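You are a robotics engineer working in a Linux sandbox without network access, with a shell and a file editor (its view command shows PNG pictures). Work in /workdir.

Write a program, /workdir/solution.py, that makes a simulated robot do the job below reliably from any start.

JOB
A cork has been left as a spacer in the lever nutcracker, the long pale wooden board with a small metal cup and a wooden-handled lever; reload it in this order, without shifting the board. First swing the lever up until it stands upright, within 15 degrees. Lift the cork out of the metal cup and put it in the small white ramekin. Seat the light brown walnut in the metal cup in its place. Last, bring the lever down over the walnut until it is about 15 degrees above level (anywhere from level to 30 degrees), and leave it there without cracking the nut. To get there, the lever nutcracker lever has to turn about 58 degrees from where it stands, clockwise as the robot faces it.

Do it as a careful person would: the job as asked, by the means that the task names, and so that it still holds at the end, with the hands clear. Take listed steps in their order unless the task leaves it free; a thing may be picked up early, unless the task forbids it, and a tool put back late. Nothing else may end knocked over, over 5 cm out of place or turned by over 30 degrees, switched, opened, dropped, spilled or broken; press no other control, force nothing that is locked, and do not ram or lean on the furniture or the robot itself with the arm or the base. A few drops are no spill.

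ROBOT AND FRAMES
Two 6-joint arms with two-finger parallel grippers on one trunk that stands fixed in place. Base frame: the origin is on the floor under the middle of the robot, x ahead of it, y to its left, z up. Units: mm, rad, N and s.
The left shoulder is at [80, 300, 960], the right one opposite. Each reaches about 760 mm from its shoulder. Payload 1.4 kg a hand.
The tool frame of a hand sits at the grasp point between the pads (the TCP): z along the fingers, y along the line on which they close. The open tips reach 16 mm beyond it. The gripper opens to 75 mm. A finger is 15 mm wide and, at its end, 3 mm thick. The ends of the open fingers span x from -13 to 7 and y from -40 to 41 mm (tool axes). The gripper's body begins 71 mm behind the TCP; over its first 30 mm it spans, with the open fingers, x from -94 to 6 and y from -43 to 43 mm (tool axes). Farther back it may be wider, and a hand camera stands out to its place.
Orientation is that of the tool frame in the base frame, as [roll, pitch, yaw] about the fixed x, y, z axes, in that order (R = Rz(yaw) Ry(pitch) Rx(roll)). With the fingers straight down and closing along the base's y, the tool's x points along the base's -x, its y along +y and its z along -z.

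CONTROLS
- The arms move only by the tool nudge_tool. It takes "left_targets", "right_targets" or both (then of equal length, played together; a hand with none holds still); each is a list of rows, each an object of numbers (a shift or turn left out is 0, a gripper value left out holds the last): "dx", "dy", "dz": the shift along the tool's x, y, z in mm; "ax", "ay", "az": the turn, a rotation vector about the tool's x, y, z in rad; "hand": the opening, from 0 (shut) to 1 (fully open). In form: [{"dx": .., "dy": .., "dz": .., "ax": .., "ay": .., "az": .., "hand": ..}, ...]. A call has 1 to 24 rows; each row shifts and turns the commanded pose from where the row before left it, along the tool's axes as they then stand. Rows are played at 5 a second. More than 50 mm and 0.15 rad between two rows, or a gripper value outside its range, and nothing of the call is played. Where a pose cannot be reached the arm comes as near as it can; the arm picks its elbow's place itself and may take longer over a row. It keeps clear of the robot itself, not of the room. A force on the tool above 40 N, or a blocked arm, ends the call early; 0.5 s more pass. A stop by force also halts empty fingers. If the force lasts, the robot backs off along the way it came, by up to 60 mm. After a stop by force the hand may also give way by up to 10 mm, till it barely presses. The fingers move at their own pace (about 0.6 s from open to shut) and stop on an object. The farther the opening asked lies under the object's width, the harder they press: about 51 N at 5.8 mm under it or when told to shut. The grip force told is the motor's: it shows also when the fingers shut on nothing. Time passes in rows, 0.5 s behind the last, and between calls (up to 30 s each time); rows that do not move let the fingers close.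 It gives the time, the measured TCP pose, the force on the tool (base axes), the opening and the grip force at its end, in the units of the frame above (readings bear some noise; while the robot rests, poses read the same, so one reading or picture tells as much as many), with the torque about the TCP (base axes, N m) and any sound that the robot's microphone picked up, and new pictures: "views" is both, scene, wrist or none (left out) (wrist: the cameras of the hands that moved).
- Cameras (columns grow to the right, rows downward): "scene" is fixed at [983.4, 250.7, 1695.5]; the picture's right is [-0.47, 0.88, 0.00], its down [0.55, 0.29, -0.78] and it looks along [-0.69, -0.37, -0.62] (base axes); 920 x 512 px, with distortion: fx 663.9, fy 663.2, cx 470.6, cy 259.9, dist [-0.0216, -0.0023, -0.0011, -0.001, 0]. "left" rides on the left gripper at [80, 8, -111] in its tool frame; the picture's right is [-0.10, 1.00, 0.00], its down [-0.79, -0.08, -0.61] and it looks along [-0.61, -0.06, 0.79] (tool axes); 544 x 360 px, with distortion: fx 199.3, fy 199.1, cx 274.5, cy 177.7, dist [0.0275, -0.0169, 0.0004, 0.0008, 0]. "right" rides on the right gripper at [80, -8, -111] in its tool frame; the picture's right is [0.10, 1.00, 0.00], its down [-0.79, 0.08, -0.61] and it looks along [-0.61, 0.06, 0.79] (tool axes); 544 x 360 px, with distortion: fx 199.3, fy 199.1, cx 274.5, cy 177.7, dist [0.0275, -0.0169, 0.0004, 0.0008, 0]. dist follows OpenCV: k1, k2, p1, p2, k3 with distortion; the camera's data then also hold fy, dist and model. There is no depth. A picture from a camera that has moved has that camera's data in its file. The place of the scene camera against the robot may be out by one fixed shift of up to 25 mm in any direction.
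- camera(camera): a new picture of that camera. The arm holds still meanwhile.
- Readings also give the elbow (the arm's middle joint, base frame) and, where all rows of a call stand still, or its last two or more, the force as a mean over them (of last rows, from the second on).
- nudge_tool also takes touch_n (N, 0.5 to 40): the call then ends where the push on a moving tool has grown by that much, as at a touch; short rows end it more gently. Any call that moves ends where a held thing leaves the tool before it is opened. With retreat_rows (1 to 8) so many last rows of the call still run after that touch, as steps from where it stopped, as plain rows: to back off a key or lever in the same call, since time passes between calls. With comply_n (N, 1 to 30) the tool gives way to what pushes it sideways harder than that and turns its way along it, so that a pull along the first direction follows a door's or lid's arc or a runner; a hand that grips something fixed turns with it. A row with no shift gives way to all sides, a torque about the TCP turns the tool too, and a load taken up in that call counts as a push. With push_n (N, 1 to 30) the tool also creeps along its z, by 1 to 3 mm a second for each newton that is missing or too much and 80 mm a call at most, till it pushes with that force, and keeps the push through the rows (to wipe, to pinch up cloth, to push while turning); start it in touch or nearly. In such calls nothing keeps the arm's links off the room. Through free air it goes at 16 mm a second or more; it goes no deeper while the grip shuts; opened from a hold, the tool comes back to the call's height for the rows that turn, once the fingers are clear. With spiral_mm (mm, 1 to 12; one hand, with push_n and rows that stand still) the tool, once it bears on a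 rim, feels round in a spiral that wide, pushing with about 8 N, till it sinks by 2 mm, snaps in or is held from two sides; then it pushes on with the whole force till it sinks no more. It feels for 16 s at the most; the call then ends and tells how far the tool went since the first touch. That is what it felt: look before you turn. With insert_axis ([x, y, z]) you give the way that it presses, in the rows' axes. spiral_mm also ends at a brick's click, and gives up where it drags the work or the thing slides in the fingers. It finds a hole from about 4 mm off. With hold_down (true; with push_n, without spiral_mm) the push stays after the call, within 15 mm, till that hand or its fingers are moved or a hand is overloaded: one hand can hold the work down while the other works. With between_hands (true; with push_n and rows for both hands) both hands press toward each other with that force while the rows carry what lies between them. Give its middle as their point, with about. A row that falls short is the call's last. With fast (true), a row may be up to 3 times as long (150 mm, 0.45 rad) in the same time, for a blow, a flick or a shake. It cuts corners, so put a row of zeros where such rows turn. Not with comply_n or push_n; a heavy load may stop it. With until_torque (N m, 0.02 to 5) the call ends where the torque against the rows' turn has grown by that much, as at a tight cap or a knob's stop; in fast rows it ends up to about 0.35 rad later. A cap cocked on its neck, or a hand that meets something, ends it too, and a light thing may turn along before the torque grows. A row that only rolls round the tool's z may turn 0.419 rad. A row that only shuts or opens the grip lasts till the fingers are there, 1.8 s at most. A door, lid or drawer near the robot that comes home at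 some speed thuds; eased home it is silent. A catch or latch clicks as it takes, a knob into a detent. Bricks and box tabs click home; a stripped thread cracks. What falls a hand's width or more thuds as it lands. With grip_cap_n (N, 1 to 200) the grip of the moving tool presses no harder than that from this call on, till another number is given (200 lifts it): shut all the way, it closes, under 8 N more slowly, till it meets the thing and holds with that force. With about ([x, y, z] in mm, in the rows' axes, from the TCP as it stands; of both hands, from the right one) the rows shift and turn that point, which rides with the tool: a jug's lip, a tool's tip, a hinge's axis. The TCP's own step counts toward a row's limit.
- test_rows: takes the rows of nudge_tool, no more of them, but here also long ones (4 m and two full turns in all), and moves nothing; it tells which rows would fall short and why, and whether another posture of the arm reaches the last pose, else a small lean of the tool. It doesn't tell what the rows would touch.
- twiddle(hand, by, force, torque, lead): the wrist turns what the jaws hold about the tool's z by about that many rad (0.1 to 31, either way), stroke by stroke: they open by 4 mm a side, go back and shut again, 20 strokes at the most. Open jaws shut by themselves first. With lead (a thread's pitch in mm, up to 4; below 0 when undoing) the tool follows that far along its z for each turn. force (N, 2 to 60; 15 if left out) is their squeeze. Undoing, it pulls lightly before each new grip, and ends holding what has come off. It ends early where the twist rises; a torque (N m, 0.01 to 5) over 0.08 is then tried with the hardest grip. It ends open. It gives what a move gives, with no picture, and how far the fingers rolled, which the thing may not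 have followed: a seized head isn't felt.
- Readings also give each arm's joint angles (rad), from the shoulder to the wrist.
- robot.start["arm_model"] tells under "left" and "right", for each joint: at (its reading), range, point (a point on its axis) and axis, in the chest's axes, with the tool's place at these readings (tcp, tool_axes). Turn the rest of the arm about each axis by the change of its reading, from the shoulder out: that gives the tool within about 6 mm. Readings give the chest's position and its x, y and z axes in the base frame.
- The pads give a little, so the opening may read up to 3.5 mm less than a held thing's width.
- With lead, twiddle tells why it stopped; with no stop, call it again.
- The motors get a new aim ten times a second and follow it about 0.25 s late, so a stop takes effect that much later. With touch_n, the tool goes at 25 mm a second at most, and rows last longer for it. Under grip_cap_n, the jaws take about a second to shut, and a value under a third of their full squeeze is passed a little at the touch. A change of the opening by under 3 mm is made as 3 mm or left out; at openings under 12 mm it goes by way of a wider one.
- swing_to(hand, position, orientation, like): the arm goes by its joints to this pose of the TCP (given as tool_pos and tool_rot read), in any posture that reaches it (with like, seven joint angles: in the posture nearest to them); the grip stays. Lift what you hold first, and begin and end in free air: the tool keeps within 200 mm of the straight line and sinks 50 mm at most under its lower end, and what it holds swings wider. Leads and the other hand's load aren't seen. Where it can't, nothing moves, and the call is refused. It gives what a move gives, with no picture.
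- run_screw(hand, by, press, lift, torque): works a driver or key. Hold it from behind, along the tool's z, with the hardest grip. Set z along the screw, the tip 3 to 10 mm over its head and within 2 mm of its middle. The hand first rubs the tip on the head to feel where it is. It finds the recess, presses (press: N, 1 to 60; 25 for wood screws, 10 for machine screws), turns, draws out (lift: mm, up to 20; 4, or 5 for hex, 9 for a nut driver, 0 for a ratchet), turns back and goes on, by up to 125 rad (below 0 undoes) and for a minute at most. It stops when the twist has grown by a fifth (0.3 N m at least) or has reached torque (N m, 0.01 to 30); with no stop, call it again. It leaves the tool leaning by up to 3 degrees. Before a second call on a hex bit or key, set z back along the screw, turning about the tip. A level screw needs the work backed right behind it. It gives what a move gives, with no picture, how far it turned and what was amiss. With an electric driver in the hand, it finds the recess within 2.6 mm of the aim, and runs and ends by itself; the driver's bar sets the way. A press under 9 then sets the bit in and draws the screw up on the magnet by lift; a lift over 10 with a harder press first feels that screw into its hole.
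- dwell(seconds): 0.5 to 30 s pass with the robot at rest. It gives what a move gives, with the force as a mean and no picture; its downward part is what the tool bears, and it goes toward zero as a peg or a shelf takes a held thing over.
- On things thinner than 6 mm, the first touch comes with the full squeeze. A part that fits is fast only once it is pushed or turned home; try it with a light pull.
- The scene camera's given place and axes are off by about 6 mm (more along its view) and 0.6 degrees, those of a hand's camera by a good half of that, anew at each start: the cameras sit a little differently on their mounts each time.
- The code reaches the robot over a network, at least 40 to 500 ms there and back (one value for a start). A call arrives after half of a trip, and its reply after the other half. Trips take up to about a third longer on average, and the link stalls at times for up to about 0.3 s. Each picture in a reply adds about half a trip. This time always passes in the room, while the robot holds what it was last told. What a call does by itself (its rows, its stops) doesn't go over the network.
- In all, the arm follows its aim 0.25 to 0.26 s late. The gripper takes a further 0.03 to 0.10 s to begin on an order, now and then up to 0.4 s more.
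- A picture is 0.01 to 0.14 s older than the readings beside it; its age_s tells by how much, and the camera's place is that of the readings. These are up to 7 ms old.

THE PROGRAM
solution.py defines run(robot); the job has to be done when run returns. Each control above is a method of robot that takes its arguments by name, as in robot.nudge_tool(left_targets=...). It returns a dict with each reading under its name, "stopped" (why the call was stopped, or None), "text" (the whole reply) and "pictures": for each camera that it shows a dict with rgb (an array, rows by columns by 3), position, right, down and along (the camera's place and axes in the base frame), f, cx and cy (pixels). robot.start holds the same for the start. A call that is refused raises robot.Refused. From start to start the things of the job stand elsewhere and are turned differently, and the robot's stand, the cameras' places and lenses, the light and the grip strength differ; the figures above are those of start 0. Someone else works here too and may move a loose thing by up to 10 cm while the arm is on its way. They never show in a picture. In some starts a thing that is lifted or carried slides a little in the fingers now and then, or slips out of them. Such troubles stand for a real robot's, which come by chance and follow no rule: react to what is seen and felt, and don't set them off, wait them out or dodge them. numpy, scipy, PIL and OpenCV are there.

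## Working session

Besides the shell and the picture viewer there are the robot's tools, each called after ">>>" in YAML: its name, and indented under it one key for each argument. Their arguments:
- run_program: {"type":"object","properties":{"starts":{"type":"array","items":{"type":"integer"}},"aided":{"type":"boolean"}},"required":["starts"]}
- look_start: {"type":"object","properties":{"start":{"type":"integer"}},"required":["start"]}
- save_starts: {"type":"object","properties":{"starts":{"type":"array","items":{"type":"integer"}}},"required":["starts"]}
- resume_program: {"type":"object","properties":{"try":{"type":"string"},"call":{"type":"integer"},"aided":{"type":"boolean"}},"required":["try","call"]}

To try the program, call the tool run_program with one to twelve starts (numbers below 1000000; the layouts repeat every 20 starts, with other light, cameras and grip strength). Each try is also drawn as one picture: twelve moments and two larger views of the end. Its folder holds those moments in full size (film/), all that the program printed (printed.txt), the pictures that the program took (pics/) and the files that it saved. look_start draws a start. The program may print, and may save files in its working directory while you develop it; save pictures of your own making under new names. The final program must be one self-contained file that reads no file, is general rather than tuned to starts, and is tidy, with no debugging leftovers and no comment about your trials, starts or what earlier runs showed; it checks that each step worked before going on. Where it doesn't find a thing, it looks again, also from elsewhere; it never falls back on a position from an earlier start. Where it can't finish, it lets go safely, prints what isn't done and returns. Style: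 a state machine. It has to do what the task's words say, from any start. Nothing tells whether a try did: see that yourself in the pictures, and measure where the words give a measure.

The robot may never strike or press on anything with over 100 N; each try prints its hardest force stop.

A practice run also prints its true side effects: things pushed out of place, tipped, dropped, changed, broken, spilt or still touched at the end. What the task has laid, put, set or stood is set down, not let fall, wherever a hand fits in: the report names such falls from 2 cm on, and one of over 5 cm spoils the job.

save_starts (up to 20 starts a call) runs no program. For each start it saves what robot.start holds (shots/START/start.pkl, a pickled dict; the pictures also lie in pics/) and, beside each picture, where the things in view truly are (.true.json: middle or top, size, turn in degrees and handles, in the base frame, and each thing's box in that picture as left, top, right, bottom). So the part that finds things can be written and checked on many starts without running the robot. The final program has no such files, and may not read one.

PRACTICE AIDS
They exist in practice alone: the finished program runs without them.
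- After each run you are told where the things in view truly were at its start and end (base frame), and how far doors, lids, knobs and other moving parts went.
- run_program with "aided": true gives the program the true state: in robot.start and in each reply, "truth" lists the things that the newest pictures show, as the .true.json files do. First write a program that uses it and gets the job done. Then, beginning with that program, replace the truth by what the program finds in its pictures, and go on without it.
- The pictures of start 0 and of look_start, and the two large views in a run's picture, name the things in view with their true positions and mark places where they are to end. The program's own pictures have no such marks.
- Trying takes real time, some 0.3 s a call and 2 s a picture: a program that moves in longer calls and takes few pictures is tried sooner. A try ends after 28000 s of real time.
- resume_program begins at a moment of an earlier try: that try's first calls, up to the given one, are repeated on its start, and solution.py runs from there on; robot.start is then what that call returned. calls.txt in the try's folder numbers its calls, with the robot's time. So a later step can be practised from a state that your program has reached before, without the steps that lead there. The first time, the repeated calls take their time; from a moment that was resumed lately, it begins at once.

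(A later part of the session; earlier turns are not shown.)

View /workdir/runs/020_start97037/film.png

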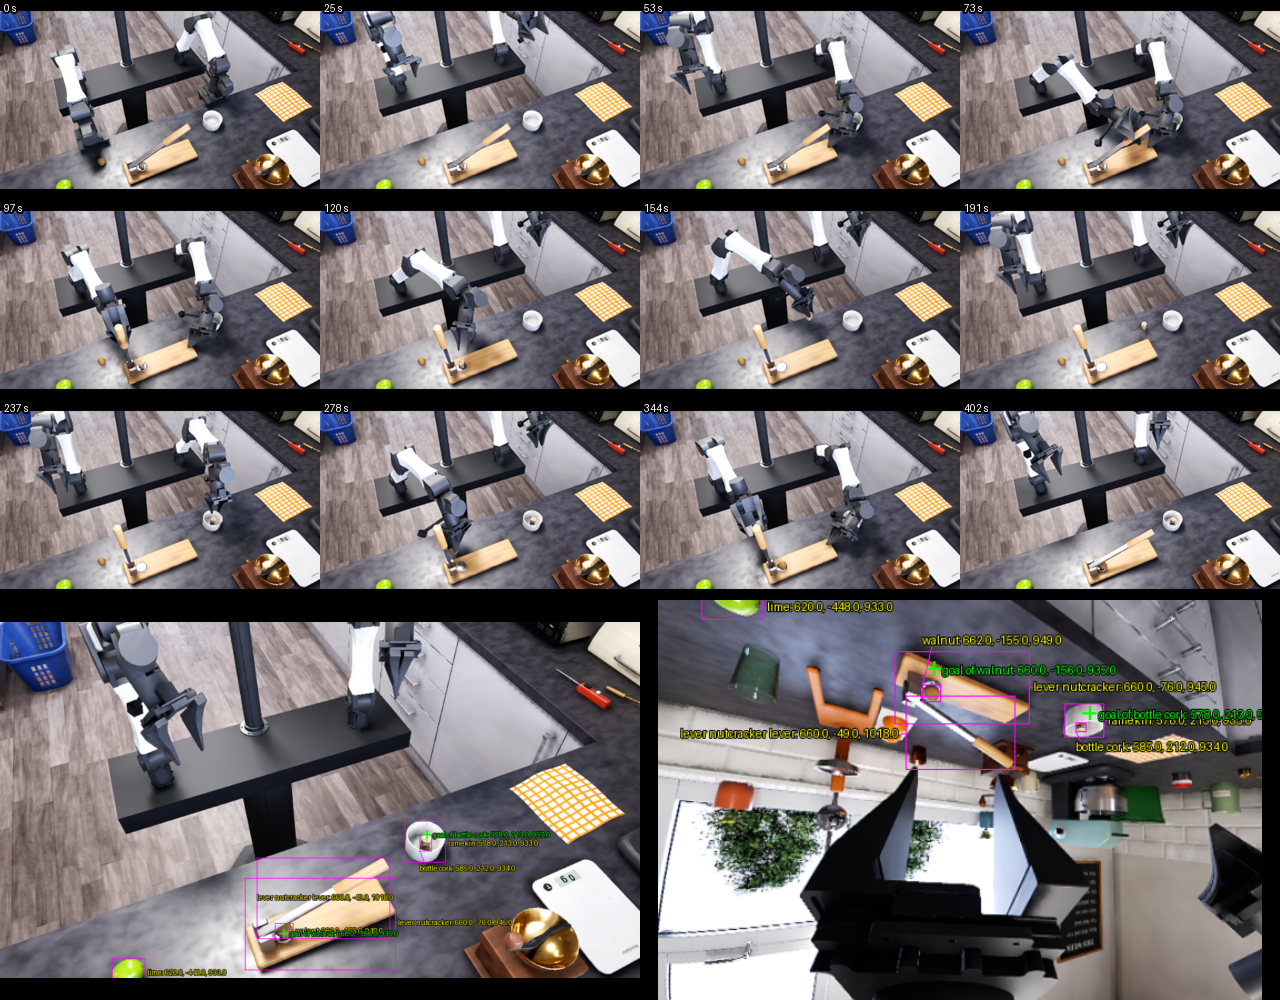

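>>> run_program:
  starts: [230007,341009,452010,563011,674012,785013,896014,907015,998016]

```text
start 230007: the program ran to its end; ended at 462 s after 237 calls; force stops 0; side effects: none; picture: runs/021_start230007/film.png
truly, at the start (base frame, mm): lever nutcracker lever middle [560.0, -62.0, 1046.0], turned to -30.0 degrees (shut -95.0, open 6.0); bottle cork middle [560.0, -156.0, 955.0], turned 90.0 degrees; ramekin middle [548.0, 149.0, 933.0], turned 61.0 degrees; walnut middle [422.0, -182.0, 924.0], turned 63.0 degrees; nutcracker cup top [560.0, -156.0, 935.0], turned -180.0 degrees; lime middle [520.0, -448.0, 933.0], turned 90.0 degrees; top baking drawer middle [587.0, 450.0, 781.0], slid to 0.0 (shut 0.0, open 430.0); lever nutcracker middle [560.0, -76.0, 945.0], turned -180.0 degrees; bench cloth middle [498.0, 622.0, 911.0], its own corners [[607.0, 529.0, 911.0], [592.0, 726.0, 911.0], [394.0, 712.0, 911.0], [409.0, 515.0, 911.0]], 100% lying open; kitchen scale tare button middle [684.0, 395.0, 929.0], slid to -0.0 (shut 0.0, open 2.0); third baking drawer middle [586.0, 450.0, 636.0], slid to 0.0 (shut 0.0, open 430.0); medium mixing bowl middle [552.0, -327.0, 557.0], turned -94.0 degrees; juice glass middle [690.0, -458.0, 953.0], turned 90.0 degrees; bowl cupboard right door middle [390.0, -499.0, 511.0], turned to 0.0 degrees (shut 0.0, open 95.0); bowl cupboard left door middle [390.0, -101.0, 511.0], turned to 0.0 degrees (shut 0.0, open 95.0)
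truly, at the end (base frame, mm): lever nutcracker lever middle [560.0, -47.0, 1011.0], turned to -15.7 degrees (shut -95.0, open 6.0); bottle cork middle [544.0, 149.0, 934.0], turned 118.0 degrees; ramekin middle [548.0, 149.0, 933.0], turned 61.0 degrees; walnut middle [562.0, -158.0, 949.0], turned 142.0 degrees; nutcracker cup top [560.0, -156.0, 935.0], turned -180.0 degrees; lever nutcracker middle [560.0, -75.0, 945.0], turned -180.0 degrees; lime middle [520.0, -448.0, 933.0], turned 90.0 degrees
truly, parts that move: lever nutcracker lever turns from -95 (shut) to 6 (open) degrees: -30 at the start, -94.7 to -15.7 on the way, -15.7 at the end; top baking drawer slides from 0 (shut) to 430 (open) mm: 0 at the start, 0 to 0 on the way, 0 at the end; kitchen scale tare button slides from 0 (shut) to 2 (open) mm: -0 at the start, -0 to -0 on the way, -0 at the end; third baking drawer slides from 0 (shut) to 430 (open) mm: 0 at the start, 0 to 0 on the way, 0 at the end; bowl cupboard right door turns from 0 (shut) to 95 (open) degrees: 0 at the start, 0 to 0 on the way, 0 at the end; bowl cupboard left door turns from 0 (shut) to 95 (open) degrees: 0 at the start, 0 to 0 on the way, 0 at the end; hand coffee mill crank turns from 0 (shut) to 360 (open) degrees: -0 at the start, -0 to -0 on the way, -0 at the end; lever orange press lever turns from -80 (shut) to 16 (open) degrees: -80 at the start, -80 to -80 on the way, -80 at the end
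PICK: the cork is not where it was
PICK: the cork is not where it was

start 341009: the program ran to its end; ended at 377 s after 202 calls; force stops 0; side effects: none; picture: runs/021_start341009/film.png
truly, at the start (base frame, mm): lever nutcracker lever middle [560.0, 86.0, 1046.0], turned to -29.9 degrees (shut -95.0, open 6.0); bottle cork middle [560.0, -8.0, 955.0], turned 90.0 degrees; ramekin middle [431.0, 278.0, 933.0], turned -112.0 degrees; walnut middle [475.0, -69.0, 924.0], turned -19.0 degrees; nutcracker cup top [560.0, -8.0, 935.0], turned 180.0 degrees; lime middle [520.0, -300.0, 933.0], turned 90.0 degrees; top baking drawer middle [587.0, 450.0, 781.0], slid to 0.0 (shut 0.0, open 430.0); bench cloth middle [498.0, 622.0, 911.0], its own corners [[607.0, 529.0, 911.0], [592.0, 726.0, 911.0], [394.0, 712.0, 911.0], [409.0, 515.0, 911.0]], 100% lying open; juice glass middle [690.0, -310.0, 953.0], turned 90.0 degrees; third baking drawer middle [586.0, 450.0, 636.0], slid to 0.0 (shut 0.0, open 430.0); kitchen scale tare button middle [684.0, 395.0, 929.0], slid to -0.0 (shut 0.0, open 2.0); lever nutcracker middle [560.0, 72.0, 945.0], turned 180.0 degrees; medium mixing bowl middle [552.0, -327.0, 557.0], turned -94.0 degrees; bowl cupboard right door middle [390.0, -499.0, 511.0], turned to 0.0 degrees (shut 0.0, open 95.0); bowl cupboard left door middle [390.0, -101.0, 511.0], turned to 0.0 degrees (shut 0.0, open 95.0)
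truly, at the end (base frame, mm): lever nutcracker lever middle [560.0, 100.0, 1015.0], turned to -17.2 degrees (shut -95.0, open 6.0); bottle cork middle [441.0, 277.0, 934.0], turned 159.0 degrees; ramekin middle [431.0, 278.0, 933.0], turned -113.0 degrees; walnut middle [563.0, -5.0, 949.0], turned 5.0 degrees; nutcracker cup top [560.0, -8.0, 935.0], turned -180.0 degrees; lime middle [520.0, -300.0, 933.0], turned 90.0 degrees; lever nutcracker middle [560.0, 72.0, 945.0], turned -180.0 degrees; juice glass middle [690.0, -310.0, 953.0], turned 90.0 degrees; hand coffee mill crank middle [801.0, 160.0, 1108.0], turned to -0.0 degrees (shut 0.0, open 360.0)
truly, parts that move: lever nutcracker lever turns from -95 (shut) to 6 (open) degrees: -29.9 at the start, -93.5 to -17.2 on the way, -17.2 at the end; top baking drawer slides from 0 (shut) to 430 (open) mm: 0 at the start, 0 to 0 on the way, 0 at the end; third baking drawer slides from 0 (shut) to 430 (open) mm: 0 at the start, 0 to 0 on the way, 0 at the end; kitchen scale tare button slides from 0 (shut) to 2 (open) mm: -0 at the start, -0 to -0 on the way, -0 at the end; bowl cupboard right door turns from 0 (shut) to 95 (open) degrees: 0 at the start, 0 to 0 on the way, 0 at the end; bowl cupboard left door turns from 0 (shut) to 95 (open) degrees: 0 at the start, 0 to 0 on the way, 0 at the end; hand coffee mill crank turns from 0 (shut) to 360 (open) degrees: -0 at the start, -0 to -0 on the way, -0 at the end

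start 452010: the program ran to its end; ended at 361 s after 209 calls; force stops 0; side effects: none; picture: runs/021_start452010/film.png
truly, at the start (base frame, mm): lever nutcracker lever middle [560.0, -53.0, 1046.0], turned to -29.9 degrees (shut -95.0, open 6.0); bottle cork middle [560.0, -147.0, 955.0], turned 90.0 degrees; ramekin middle [446.0, 83.0, 933.0], turned -65.0 degrees; walnut middle [460.0, -357.0, 924.0], turned -126.0 degrees; nutcracker cup top [560.0, -147.0, 935.0], turned 180.0 degrees; lime middle [520.0, -439.0, 933.0], turned 90.0 degrees; top baking drawer middle [587.0, 450.0, 781.0], slid to 0.0 (shut 0.0, open 430.0); lever nutcracker middle [560.0, -67.0, 945.0], turned 180.0 degrees; bench cloth middle [498.0, 622.0, 911.0], its own corners [[607.0, 529.0, 911.0], [592.0, 726.0, 911.0], [394.0, 712.0, 911.0], [409.0, 515.0, 911.0]], 100% lying open; kitchen scale tare button middle [684.0, 395.0, 929.0], slid to -0.0 (shut 0.0, open 2.0); third baking drawer middle [586.0, 450.0, 636.0], slid to 0.0 (shut 0.0, open 430.0); medium mixing bowl middle [552.0, -327.0, 557.0], turned -94.0 degrees; juice glass middle [690.0, -449.0, 953.0], turned 90.0 degrees; bowl cupboard left door middle [390.0, -101.0, 511.0], turned to 0.0 degrees (shut 0.0, open 95.0); bowl cupboard right door middle [390.0, -499.0, 511.0], turned to 0.0 degrees (shut 0.0, open 95.0)
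truly, at the end (base frame, mm): lever nutcracker lever middle [560.0, -40.0, 1018.0], turned to -18.6 degrees (shut -95.0, open 6.0); bottle cork middle [450.0, 87.0, 934.0], turned 162.0 degrees; ramekin middle [446.0, 83.0, 933.0], turned -65.0 degrees; walnut middle [567.0, -149.0, 951.0], turned -43.0 degrees; nutcracker cup top [560.0, -147.0, 935.0], turned -180.0 degrees; lever nutcracker middle [560.0, -67.0, 945.0], turned -180.0 degrees; lime middle [520.0, -439.0, 933.0], turned 90.0 degrees; kitchen scale tare button middle [684.0, 395.0, 929.0], slid to -0.0 (shut 0.0, open 2.0); hand coffee mill crank middle [801.0, 160.0, 1108.0], turned to -0.0 degrees (shut 0.0, open 360.0)
truly, parts that move: lever nutcracker lever turns from -95 (shut) to 6 (open) degrees: -29.9 at the start, -94.4 to -18.6 on the way, -18.6 at the end; top baking drawer slides from 0 (shut) to 430 (open) mm: 0 at the start, 0 to 0 on the way, 0 at the end; kitchen scale tare button slides from 0 (shut) to 2 (open) mm: -0 at the start, -0 to -0 on the way, -0 at the end; third baking drawer slides from 0 (shut) to 430 (open) mm: 0 at the start, 0 to 0 on the way, 0 at the end; bowl cupboard left door turns from 0 (shut) to 95 (open) degrees: 0 at the start, 0 to 0 on the way, 0 at the end; bowl cupboard right door turns from 0 (shut) to 95 (open) degrees: 0 at the start, 0 to 0 on the way, 0 at the end; hand coffee mill crank turns from 0 (shut) to 360 (open) degrees: -0 at the start, -0 to -0 on the way, -0 at the end; lever orange press lever turns from -80 (shut) to 16 (open) degrees: -80 at the start, -80 to -80 on the way, -80 at the end

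start 563011: the program ran to its end; ended at 347 s after 206 calls; force stops 0; side effects: none; picture: runs/021_start563011/film.png
truly, at the start (base frame, mm): lever nutcracker lever middle [510.0, -90.0, 1046.0], turned to -30.0 degrees (shut -95.0, open 6.0); bottle cork middle [510.0, -184.0, 955.0], turned 90.0 degrees; ramekin middle [516.0, 131.0, 933.0], turned -113.0 degrees; walnut middle [425.0, -210.0, 924.0], turned 137.0 degrees; nutcracker cup top [510.0, -184.0, 935.0], turned -180.0 degrees; lime middle [470.0, -476.0, 933.0], turned 90.0 degrees; bench cloth middle [448.0, 622.0, 911.0], its own corners [[557.0, 529.0, 911.0], [542.0, 726.0, 911.0], [344.0, 712.0, 911.0], [359.0, 515.0, 911.0]], 100% lying open; top baking drawer middle [537.0, 450.0, 781.0], slid to 0.0 (shut 0.0, open 430.0); juice glass middle [640.0, -486.0, 953.0], turned 90.0 degrees; coffee mill drawer middle [728.0, 230.0, 950.0], turned -90.0 degrees
truly, at the end (base frame, mm): lever nutcracker lever middle [510.0, -76.0, 1015.0], turned to -17.3 degrees (shut -95.0, open 6.0); bottle cork middle [522.0, 139.0, 934.0], turned 170.0 degrees; ramekin middle [516.0, 131.0, 933.0], turned -113.0 degrees; walnut middle [511.0, -183.0, 949.0], turned -178.0 degrees; nutcracker cup top [510.0, -184.0, 935.0], turned -180.0 degrees; lever nutcracker middle [510.0, -104.0, 945.0], turned -180.0 degrees; lime middle [470.0, -476.0, 933.0], turned 90.0 degrees; hand coffee mill crank middle [751.0, 160.0, 1108.0], turned to -0.0 degrees (shut 0.0, open 360.0); kitchen scale tare button middle [634.0, 395.0, 929.0], slid to -0.0 (shut 0.0, open 2.0); coffee mill drawer middle [728.0, 230.0, 950.0], turned -90.0 degrees
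truly, parts that move: lever nutcracker lever turns from -95 (shut) to 6 (open) degrees: -30 at the start, -94.6 to -17.3 on the way, -17.3 at the end; top baking drawer slides from 0 (shut) to 430 (open) mm: 0 at the start, 0 to 0 on the way, 0 at the end; hand coffee mill crank turns from 0 (shut) to 360 (open) degrees: -0 at the start, -0 to -0 on the way, -0 at the end; kitchen scale tare button slides from 0 (shut) to 2 (open) mm: -0 at the start, -0 to -0 on the way, -0 at the end; lever orange press lever turns from -80 (shut) to 16 (open) degrees: -80 at the start, -80 to -80 on the way, -80 at the end; bowl cupboard left door turns from 0 (shut) to 95 (open) degrees: 0 at the start, 0 to 0 on the way, 0 at the end

start 674012: the program ran to its end; ended at 325 s after 194 calls; force stops 0; side effects: none; picture: runs/021_start674012/film.png
truly, at the start (base frame, mm): lever nutcracker lever middle [560.0, -48.0, 1046.0], turned to -29.9 degrees (shut -95.0, open 6.0); bottle cork middle [560.0, -142.0, 955.0], turned 90.0 degrees; ramekin middle [466.0, 196.0, 933.0], turned -40.0 degrees; walnut middle [430.0, -326.0, 924.0], turned -88.0 degrees; nutcracker cup top [560.0, -142.0, 935.0], turned -180.0 degrees; lime middle [520.0, -434.0, 933.0], turned 90.0 degrees; top baking drawer middle [587.0, 450.0, 781.0], slid to 0.0 (shut 0.0, open 430.0); lever nutcracker middle [560.0, -62.0, 945.0], turned -180.0 degrees; bench cloth middle [498.0, 622.0, 911.0], its own corners [[607.0, 529.0, 911.0], [592.0, 726.0, 911.0], [394.0, 712.0, 911.0], [409.0, 515.0, 911.0]], 100% lying open; kitchen scale tare button middle [684.0, 395.0, 929.0], slid to -0.0 (shut 0.0, open 2.0); third baking drawer middle [586.0, 450.0, 636.0], slid to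 0.0 (shut 0.0, open 430.0); juice glass middle [690.0, -444.0, 953.0], turned 90.0 degrees; medium mixing bowl middle [552.0, -327.0, 557.0], turned -94.0 degrees; bowl cupboard right door middle [390.0, -499.0, 511.0], turned to 0.0 degrees (shut 0.0, open 95.0); bowl cupboard left door middle [390.0, -101.0, 511.0], turned to 0.0 degrees (shut 0.0, open 95.0)
truly, at the end (base frame, mm): lever nutcracker lever middle [560.0, -34.0, 1013.0], turned to -16.7 degrees (shut -95.0, open 6.0); bottle cork middle [466.0, 196.0, 934.0], turned 119.0 degrees; ramekin middle [466.0, 196.0, 933.0], turned -40.0 degrees; walnut middle [562.0, -144.0, 950.0], turned 2.0 degrees; nutcracker cup top [560.0, -142.0, 935.0], turned 180.0 degrees; lever nutcracker middle [560.0, -62.0, 945.0], turned 180.0 degrees; lime middle [520.0, -434.0, 933.0], turned 90.0 degrees; hand coffee mill crank middle [801.0, 160.0, 1108.0], turned to -0.0 degrees (shut 0.0, open 360.0)
truly, parts that move: lever nutcracker lever turns from -95 (shut) to 6 (open) degrees: -29.9 at the start, -94.9 to -16.7 on the way, -16.7 at the end; top baking drawer slides from 0 (shut) to 430 (open) mm: 0 at the start, 0 to 0 on the way, 0 at the end; kitchen scale tare button slides from 0 (shut) to 2 (open) mm: -0 at the start, -0 to -0 on the way, -0 at the end; third baking drawer slides from 0 (shut) to 430 (open) mm: 0 at the start, 0 to 0 on the way, 0 at the end; bowl cupboard right door turns from 0 (shut) to 95 (open) degrees: 0 at the start, 0 to 0 on the way, 0 at the end; bowl cupboard left door turns from 0 (shut) to 95 (open) degrees: 0 at the start, 0 to 0 on the way, 0 at the end; hand coffee mill crank turns from 0 (shut) to 360 (open) degrees: -0 at the start, -0 to -0 on the way, -0 at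 the end; lever orange press lever turns from -80 (shut) to 16 (open) degrees: -80 at the start, -80 to -80 on the way, -80 at the end

start 785013: the program ran to its end; ended at 421 s after 205 calls; force stops 0; side effects: none; picture: runs/021_start785013/film.png
truly, at the start (base frame, mm): lever nutcracker lever middle [560.0, -78.0, 1046.0], turned to -30.0 degrees (shut -95.0, open 6.0); bottle cork middle [560.0, -172.0, 955.0], turned 90.0 degrees; ramekin middle [518.0, 185.0, 933.0], turned -98.0 degrees; walnut middle [424.0, -307.0, 924.0], turned 68.0 degrees; nutcracker cup top [560.0, -172.0, 935.0], turned 180.0 degrees; lime middle [520.0, -464.0, 933.0], turned 90.0 degrees; lever nutcracker middle [560.0, -92.0, 945.0], turned 180.0 degrees; top baking drawer middle [587.0, 450.0, 781.0], slid to 0.0 (shut 0.0, open 430.0); bench cloth middle [498.0, 622.0, 911.0], its own corners [[607.0, 529.0, 911.0], [592.0, 726.0, 911.0], [394.0, 712.0, 911.0], [409.0, 515.0, 911.0]], 100% lying open; kitchen scale tare button middle [684.0, 395.0, 929.0], slid to -0.0 (shut 0.0, open 2.0); third baking drawer middle [586.0, 450.0, 636.0], slid to 0.0 (shut 0.0, open 430.0); medium mixing bowl middle [552.0, -327.0, 557.0], turned -94.0 degrees; juice glass middle [690.0, -474.0, 953.0], turned 90.0 degrees; bowl cupboard right door middle [390.0, -499.0, 511.0], turned to 0.0 degrees (shut 0.0, open 95.0); bowl cupboard left door middle [390.0, -101.0, 511.0], turned to 0.0 degrees (shut 0.0, open 95.0)
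truly, at the end (base frame, mm): lever nutcracker lever middle [560.0, -64.0, 1016.0], turned to -17.5 degrees (shut -95.0, open 6.0); bottle cork middle [519.0, 187.0, 934.0], turned 119.0 degrees; ramekin middle [518.0, 185.0, 933.0], turned -98.0 degrees; walnut middle [563.0, -172.0, 949.0], turned 147.0 degrees; nutcracker cup top [560.0, -172.0, 935.0], turned 180.0 degrees; lever nutcracker middle [560.0, -92.0, 945.0], turned 180.0 degrees; lime middle [520.0, -464.0, 933.0], turned 90.0 degrees; hand coffee mill crank middle [801.0, 160.0, 1108.0], turned to -0.0 degrees (shut 0.0, open 360.0)
truly, parts that move: lever nutcracker lever turns from -95 (shut) to 6 (open) degrees: -30 at the start, -94.4 to -17.5 on the way, -17.5 at the end; top baking drawer slides from 0 (shut) to 430 (open) mm: 0 at the start, 0 to 0 on the way, 0 at the end; kitchen scale tare button slides from 0 (shut) to 2 (open) mm: -0 at the start, -0 to -0 on the way, -0 at the end; third baking drawer slides from 0 (shut) to 430 (open) mm: 0 at the start, 0 to 0 on the way, 0 at the end; bowl cupboard right door turns from 0 (shut) to 95 (open) degrees: 0 at the start, 0 to 0 on the way, 0 at the end; bowl cupboard left door turns from 0 (shut) to 95 (open) degrees: 0 at the start, 0 to 0 on the way, 0 at the end; hand coffee mill crank turns from 0 (shut) to 360 (open) degrees: -0 at the start, -0 to -0 on the way, -0 at the end; lever orange press lever turns from -80 (shut) to 16 (open) degrees: -80 at the start, -80 to -80 on the way, -80 at the end

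start 896014: the program ran to its end; ended at 394 s after 188 calls; force stops 0; side effects: none; picture: runs/021_start896014/film.png
truly, at the start (base frame, mm): lever nutcracker lever middle [510.0, 86.0, 1046.0], turned to -29.9 degrees (shut -95.0, open 6.0); bottle cork middle [510.0, -8.0, 955.0], turned 90.0 degrees; ramekin middle [545.0, 375.0, 933.0], turned 92.0 degrees; walnut middle [378.0, -133.0, 924.0], turned 92.0 degrees; nutcracker cup top [510.0, -8.0, 935.0], turned 180.0 degrees; lime middle [470.0, -300.0, 933.0], turned 90.0 degrees; lever nutcracker middle [510.0, 72.0, 945.0], turned 180.0 degrees; kitchen scale tare button middle [634.0, 395.0, 929.0], slid to -0.0 (shut 0.0, open 2.0); bench cloth middle [448.0, 622.0, 911.0], its own corners [[557.0, 529.0, 911.0], [542.0, 726.0, 911.0], [344.0, 712.0, 911.0], [359.0, 515.0, 911.0]], 100% lying open; top baking drawer middle [537.0, 450.0, 781.0], slid to 0.0 (shut 0.0, open 430.0); coffee mill drawer middle [728.0, 230.0, 950.0], turned -90.0 degrees; juice glass middle [640.0, -310.0, 953.0], turned 90.0 degrees
truly, at the end (base frame, mm): lever nutcracker lever middle [510.0, 101.0, 1012.0], turned to -16.3 degrees (shut -95.0, open 6.0); bottle cork middle [548.0, 376.0, 934.0], turned 171.0 degrees; ramekin middle [545.0, 375.0, 933.0], turned 92.0 degrees; walnut middle [513.0, -9.0, 949.0], turned 146.0 degrees; nutcracker cup top [510.0, -8.0, 935.0], turned -180.0 degrees; lime middle [470.0, -300.0, 933.0], turned 90.0 degrees; lever nutcracker middle [510.0, 72.0, 945.0], turned -180.0 degrees; juice glass middle [640.0, -310.0, 953.0], turned 90.0 degrees; hand coffee mill crank middle [751.0, 160.0, 1108.0], turned to -0.0 degrees (shut 0.0, open 360.0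); kitchen scale tare button middle [634.0, 395.0, 929.0], slid to -0.0 (shut 0.0, open 2.0); coffee mill drawer middle [728.0, 230.0, 950.0], turned -90.0 degrees; hand coffee mill middle [750.0, 230.0, 995.0], turned -90.0 degrees
truly, parts that move: lever nutcracker lever turns from -95 (shut) to 6 (open) degrees: -29.9 at the start, -92.8 to -16.3 on the way, -16.3 at the end; kitchen scale tare button slides from 0 (shut) to 2 (open) mm: -0 at the start, -0 to -0 on the way, -0 at the end; top baking drawer slides from 0 (shut) to 430 (open) mm: 0 at the start, 0 to 0 on the way, 0 at the end; hand coffee mill crank turns from 0 (shut) to 360 (open) degrees: -0 at the start, -0 to -0 on the way, -0 at the end; third baking drawer slides from 0 (shut) to 430 (open) mm: 0 at the start, 0 to 0 on the way, 0 at the end; stand mixer beater turns from 0 (shut) to 180 (open) degrees: 0 at the start, 0 to 0 on the way, 0 at the end; bowl cupboard left door turns from 0 (shut) to 95 (open) degrees: 0 at the start, 0 to 0 on the way, 0 at the end

start 907015: the program ran to its end; ended at 361 s after 208 calls; force stops 0; side effects: none; picture: runs/021_start907015/film.png
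truly, at the start (base frame, mm): lever nutcracker lever middle [560.0, 54.0, 1046.0], turned to -29.8 degrees (shut -95.0, open 6.0); bottle cork middle [560.0, -40.0, 955.0], turned 90.0 degrees; ramekin middle [581.0, 257.0, 933.0], turned -81.0 degrees; walnut middle [510.0, -240.0, 924.0], turned -13.0 degrees; nutcracker cup top [560.0, -40.0, 935.0], turned 180.0 degrees; lime middle [520.0, -332.0, 933.0], turned 90.0 degrees; lever nutcracker middle [560.0, 40.0, 945.0], turned 180.0 degrees; top baking drawer middle [587.0, 550.0, 781.0], slid to 0.0 (shut 0.0, open 430.0); juice glass middle [690.0, -342.0, 953.0], turned 90.0 degrees; bowl cupboard right door middle [390.0, -399.0, 511.0], turned to 0.0 degrees (shut 0.0, open 95.0); kitchen scale tare button middle [684.0, 495.0, 929.0], slid to -0.0 (shut 0.0, open 2.0); third baking drawer middle [586.0, 550.0, 636.0], slid to 0.0 (shut 0.0, open 430.0)
truly, at the end (base frame, mm): lever nutcracker lever middle [560.0, 69.0, 1009.0], turned to -14.9 degrees (shut -95.0, open 6.0); bottle cork middle [592.0, 253.0, 934.0], turned 150.0 degrees; ramekin middle [581.0, 257.0, 933.0], turned -81.0 degrees; walnut middle [565.0, -39.0, 950.0], turned 72.0 degrees; nutcracker cup top [560.0, -40.0, 935.0], turned -180.0 degrees; lime middle [520.0, -332.0, 933.0], turned 90.0 degrees; lever nutcracker middle [560.0, 40.0, 945.0], turned -180.0 degrees; juice glass middle [690.0, -342.0, 953.0], turned 90.0 degrees; hand coffee mill crank middle [801.0, 260.0, 1108.0], turned to -0.0 degrees (shut 0.0, open 360.0)
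truly, parts that move: lever nutcracker lever turns from -95 (shut) to 6 (open) degrees: -29.8 at the start, -95 to -14.9 on the way, -14.9 at the end; top baking drawer slides from 0 (shut) to 430 (open) mm: 0 at the start, 0 to 0 on the way, 0 at the end; bowl cupboard right door turns from 0 (shut) to 95 (open) degrees: 0 at the start, 0 to 0 on the way, 0 at the end; kitchen scale tare button slides from 0 (shut) to 2 (open) mm: -0 at the start, -0 to -0 on the way, -0 at the end; third baking drawer slides from 0 (shut) to 430 (open) mm: 0 at the start, 0 to 0 on the way, 0 at the end; hand coffee mill crank turns from 0 (shut) to 360 (open) degrees: -0 at the start, -0 to -0 on the way, -0 at the end; lever orange press lever turns from -80 (shut) to 16 (open) degrees: -80 at the start, -80 to -80 on the way, -80 at the end

start 998016: the program ran to its end; ended at 411 s after 223 calls; force stops 0; side effects: none; picture: runs/021_start998016/film.png
truly, at the start (base frame, mm): lever nutcracker lever middle [560.0, 86.0, 1046.0], turned to -30.0 degrees (shut -95.0, open 6.0); bottle cork middle [560.0, -8.0, 955.0], turned 90.0 degrees; ramekin middle [550.0, 307.0, 933.0], turned -15.0 degrees; walnut middle [449.0, -19.0, 924.0], turned 25.0 degrees; nutcracker cup top [560.0, -8.0, 935.0], turned 180.0 degrees; lime middle [520.0, -300.0, 933.0], turned 90.0 degrees; top baking drawer middle [587.0, 450.0, 781.0], slid to 0.0 (shut 0.0, open 430.0); lever nutcracker middle [560.0, 72.0, 945.0], turned 180.0 degrees; bench cloth middle [498.0, 622.0, 911.0], its own corners [[607.0, 529.0, 911.0], [592.0, 726.0, 911.0], [394.0, 712.0, 911.0], [409.0, 515.0, 911.0]], 100% lying open; juice glass middle [690.0, -310.0, 953.0], turned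 90.0 degrees; kitchen scale tare button middle [684.0, 395.0, 929.0], slid to -0.0 (shut 0.0, open 2.0); third baking drawer middle [586.0, 450.0, 636.0], slid to 0.0 (shut 0.0, open 430.0); medium mixing bowl middle [552.0, -327.0, 557.0], turned -94.0 degrees; bowl cupboard right door middle [390.0, -499.0, 511.0], turned to 0.0 degrees (shut 0.0, open 95.0); bowl cupboard left door middle [390.0, -101.0, 511.0], turned to 0.0 degrees (shut 0.0, open 95.0)
truly, at the end (base frame, mm): lever nutcracker lever middle [560.0, 100.0, 1015.0], turned to -17.3 degrees (shut -95.0, open 6.0); bottle cork middle [563.0, 309.0, 934.0], turned 170.0 degrees; ramekin middle [550.0, 307.0, 933.0], turned -15.0 degrees; walnut middle [562.0, -10.0, 948.0], turned 110.0 degrees; nutcracker cup top [560.0, -8.0, 935.0], turned -180.0 degrees; lime middle [520.0, -300.0, 933.0], turned 90.0 degrees; lever nutcracker middle [560.0, 72.0, 945.0], turned -180.0 degrees; juice glass middle [690.0, -310.0, 953.0], turned 90.0 degrees; hand coffee mill crank middle [801.0, 160.0, 1108.0], turned to -0.0 degrees (shut 0.0, open 360.0)
truly, parts that move: lever nutcracker lever turns from -95 (shut) to 6 (open) degrees: -30 at the start, -94.5 to -17.3 on the way, -17.3 at the end; top baking drawer slides from 0 (shut) to 430 (open) mm: 0 at the start, 0 to 0 on the way, 0 at the end; kitchen scale tare button slides from 0 (shut) to 2 (open) mm: -0 at the start, -0 to -0 on the way, -0 at the end; third baking drawer slides from 0 (shut) to 430 (open) mm: 0 at the start, 0 to 0 on the way, 0 at the end; bowl cupboard right door turns from 0 (shut) to 95 (open) degrees: 0 at the start, 0 to 0 on the way, 0 at the end; bowl cupboard left door turns from 0 (shut) to 95 (open) degrees: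 0 at the start, 0 to 0 on the way, 0 at the end; hand coffee mill crank turns from 0 (shut) to 360 (open) degrees: -0 at the start, -0 to -0 on the way, -0 at the end
PICK: the left hand does not hold the walnut
SURVEY: the left arm was held up (stopped in row 1 (left hand): the held thing left the tool; the commanded pose is now the measured one)
```

```bash
cd /workdir && cat runs/021_start998016/printed.txt && cat runs/021_start998016/calls.txt | cut -c1-260 | head -150; ls runs/021_start998016 runs/021_start998016/pics
```

```text
PICK: the left hand does not hold the walnut
SURVEY: the left arm was held up (stopped in row 1 (left hand): the held thing left the tool; the commanded pose is now the measured one)
1 1.9 s nudge_tool
2 3.2 s nudge_tool
3 5.1 s nudge_tool
4 6.4 s nudge_tool
5 10.1 s nudge_tool
6 13.7 s nudge_tool
7 14.6 s nudge_tool
8 16.4 s nudge_tool
9 17.9 s nudge_tool
10 18.9 s nudge_tool
11 21.3 s nudge_tool
12 23.4 s nudge_tool
13 24.3 s nudge_tool
14 27.8 s nudge_tool
15 30.9 s nudge_tool
16 31.8 s nudge_tool
17 34.1 s nudge_tool
18 35.8 s nudge_tool
19 36.8 s nudge_tool
20 48.8 s nudge_tool
21 50.5 s nudge_tool
22 53.3 s nudge_tool
23 54.2 s nudge_tool
24 56.2 s nudge_tool
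25 57.1 s nudge_tool
26 58.7 s nudge_tool
27 60.2 s nudge_tool
28 61.1 s nudge_tool
29 62.6 s nudge_tool
30 66.8 s nudge_tool
31 67.7 s nudge_tool
32 69.4 s nudge_tool
33 73.9 s nudge_tool
34 74.8 s nudge_tool
35 76.9 s nudge_tool
36 78.5 s nudge_tool
37 80.0 s nudge_tool
38 81.7 s nudge_tool
39 83.4 s nudge_tool
40 84.3 s nudge_tool
41 85.9 s nudge_tool
42 88.0 s nudge_tool
43 89.5 s nudge_tool
44 91.1 s nudge_tool
45 92.6 s nudge_tool
46 94.1 s nudge_tool
47 97.0 s nudge_tool
48 98.0 s nudge_tool
49 101.0 s nudge_tool
50 102.0 s nudge_tool
51 105.0 s nudge_tool
52 105.9 s nudge_tool
53 108.3 s nudge_tool
54 109.3 s nudge_tool
55 111.2 s nudge_tool
56 112.1 s nudge_tool
57 114.0 s nudge_tool
58 115.5 s nudge_tool
59 117.7 s nudge_tool
60 121.4 s nudge_tool
61 123.2 s nudge_tool
62 124.1 s nudge_tool
63 128.6 s nudge_tool
64 131.4 s nudge_tool
65 135.1 s nudge_tool
66 136.1 s nudge_tool
67 138.2 s nudge_tool
68 139.2 s nudge_tool
69 140.7 s nudge_tool
70 142.4 s nudge_tool
71 143.3 s nudge_tool
72 145.4 s nudge_tool
73 146.9 s nudge_tool
74 148.7 s nudge_tool
75 150.6 s nudge_tool
76 152.1 s nudge_tool
77 153.0 s nudge_tool
78 153.9 s nudge_tool
79 154.9 s nudge_tool
80 155.8 s nudge_tool
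81 157.7 s nudge_tool
82 159.6 s nudge_tool
83 161.3 s nudge_tool
84 166.1 s nudge_tool
85 167.1 s nudge_tool
86 169.2 s nudge_tool
87 170.1 s nudge_tool
88 171.0 s nudge_tool
89 172.6 s nudge_tool
90 174.1 s nudge_tool
91 175.6 s nudge_tool
92 176.5 s nudge_tool
93 178.5 s nudge_tool
94 179.4 s nudge_tool
95 182.1 s nudge_tool
96 183.6 s nudge_tool
97 185.2 s nudge_tool
98 186.5 s nudge_tool
99 189.8 s nudge_tool
100 191.5 s nudge_tool
101 192.4 s nudge_tool
102 194.5 s nudge_tool
103 196.5 s nudge_tool
104 197.4 s nudge_tool
105 200.3 s nudge_tool
106 203.1 s nudge_tool
107 204.0 s nudge_tool
108 205.8 s nudge_tool
109 206.7 s nudge_tool
110 208.2 s nudge_tool
111 209.1 s nudge_tool
112 210.7 s nudge_tool
113 211.6 s nudge_tool
114 213.3 s nudge_tool
115 214.2 s nudge_tool
116 215.2 s nudge_tool
117 216.1 s nudge_tool
118 217.0 s nudge_tool
119 218.8 s nudge_tool
120 220.9 s nudge_tool
121 222.4 s nudge_tool
122 223.3 s nudge_tool
123 227.0 s nudge_tool
124 228.4 s nudge_tool
125 231.3 s nudge_tool
126 233.4 s nudge_tool
127 234.3 s nudge_tool
128 236.6 s nudge_tool
129 238.3 s nudge_tool
130 239.2 s nudge_tool
131 247.6 s nudge_tool
132 249.3 s nudge_tool
133 252.0 s nudge_tool
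134 253.0 s nudge_tool
135 254.9 s nudge_tool
136 255.9 s nudge_tool
137 256.8 s nudge_tool
138 258.5 s nudge_tool
139 260.0 s nudge_tool
140 261.5 s nudge_tool
141 262.4 s nudge_tool
142 264.3 s nudge_tool
143 265.8 s nudge_tool
144 267.5 s nudge_tool
145 269.1 s nudge_tool
146 270.0 s nudge_tool
147 270.9 s nudge_tool
148 272.8 s nudge_tool
149 273.7 s nudge_tool
150 275.4 s nudge_tool
runs/021_start998016:
calls.txt
film
film.png
pics
printed.txt
solution.py

runs/021_start998016/pics:
000_left.json
000_left.png
000_right.json
000_right.png
000_scene.json
000_scene.png
009_left.json
009_left.png
009_right.json
009_right.png
012_left.json
012_left.png
012_right.json
012_right.png
016_left.json
016_left.png
016_right.json
016_right.png
021_left.json
021_left.png
021_right.json
021_right.png
021_scene.json
021_scene.png
024_left.json
024_left.png
024_right.json
024_right.png
029_left.json
029_left.png
040_left.json
040_left.png
044_right.json
044_right.png
062_left.json
062_left.png
064_left.json
064_left.png
067_left.json
067_left.png
069_left.json
069_left.png
072_left.json
072_left.png
079_left.json
079_left.png
085_left.json
085_left.png
091_left.json
091_left.png
108_left.json
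108_left.png
116_left.json
116_left.png
130_left.json
130_left.png
133_left.json
133_left.png
140_left.json
140_left.png
156_left.json
156_left.png
156_right.json
156_right.png
156_scene.json
156_scene.png
159_left.json
159_left.png
159_right.json
159_right.png
164_left.json
164_left.png
172_left.json
172_left.png
192_left.json
192_left.png
199_left.json
199_left.png
210_left.json
210_left.png
214_left.json
214_left.png
219_left.json
219_left.png
222_right.json
222_right.png
238_left.json
238_left.png
240_left.json
240_left.png
242_left.json
242_left.png
244_left.json
244_left.png
247_left.json
247_left.png
249_left.json
249_left.png
255_left.json
255_left.png
259_left.json
259_left.png
259_right.json
259_right.png
259_scene.json
259_scene.png
262_left.json
262_left.png
262_right.json
262_right.png
```

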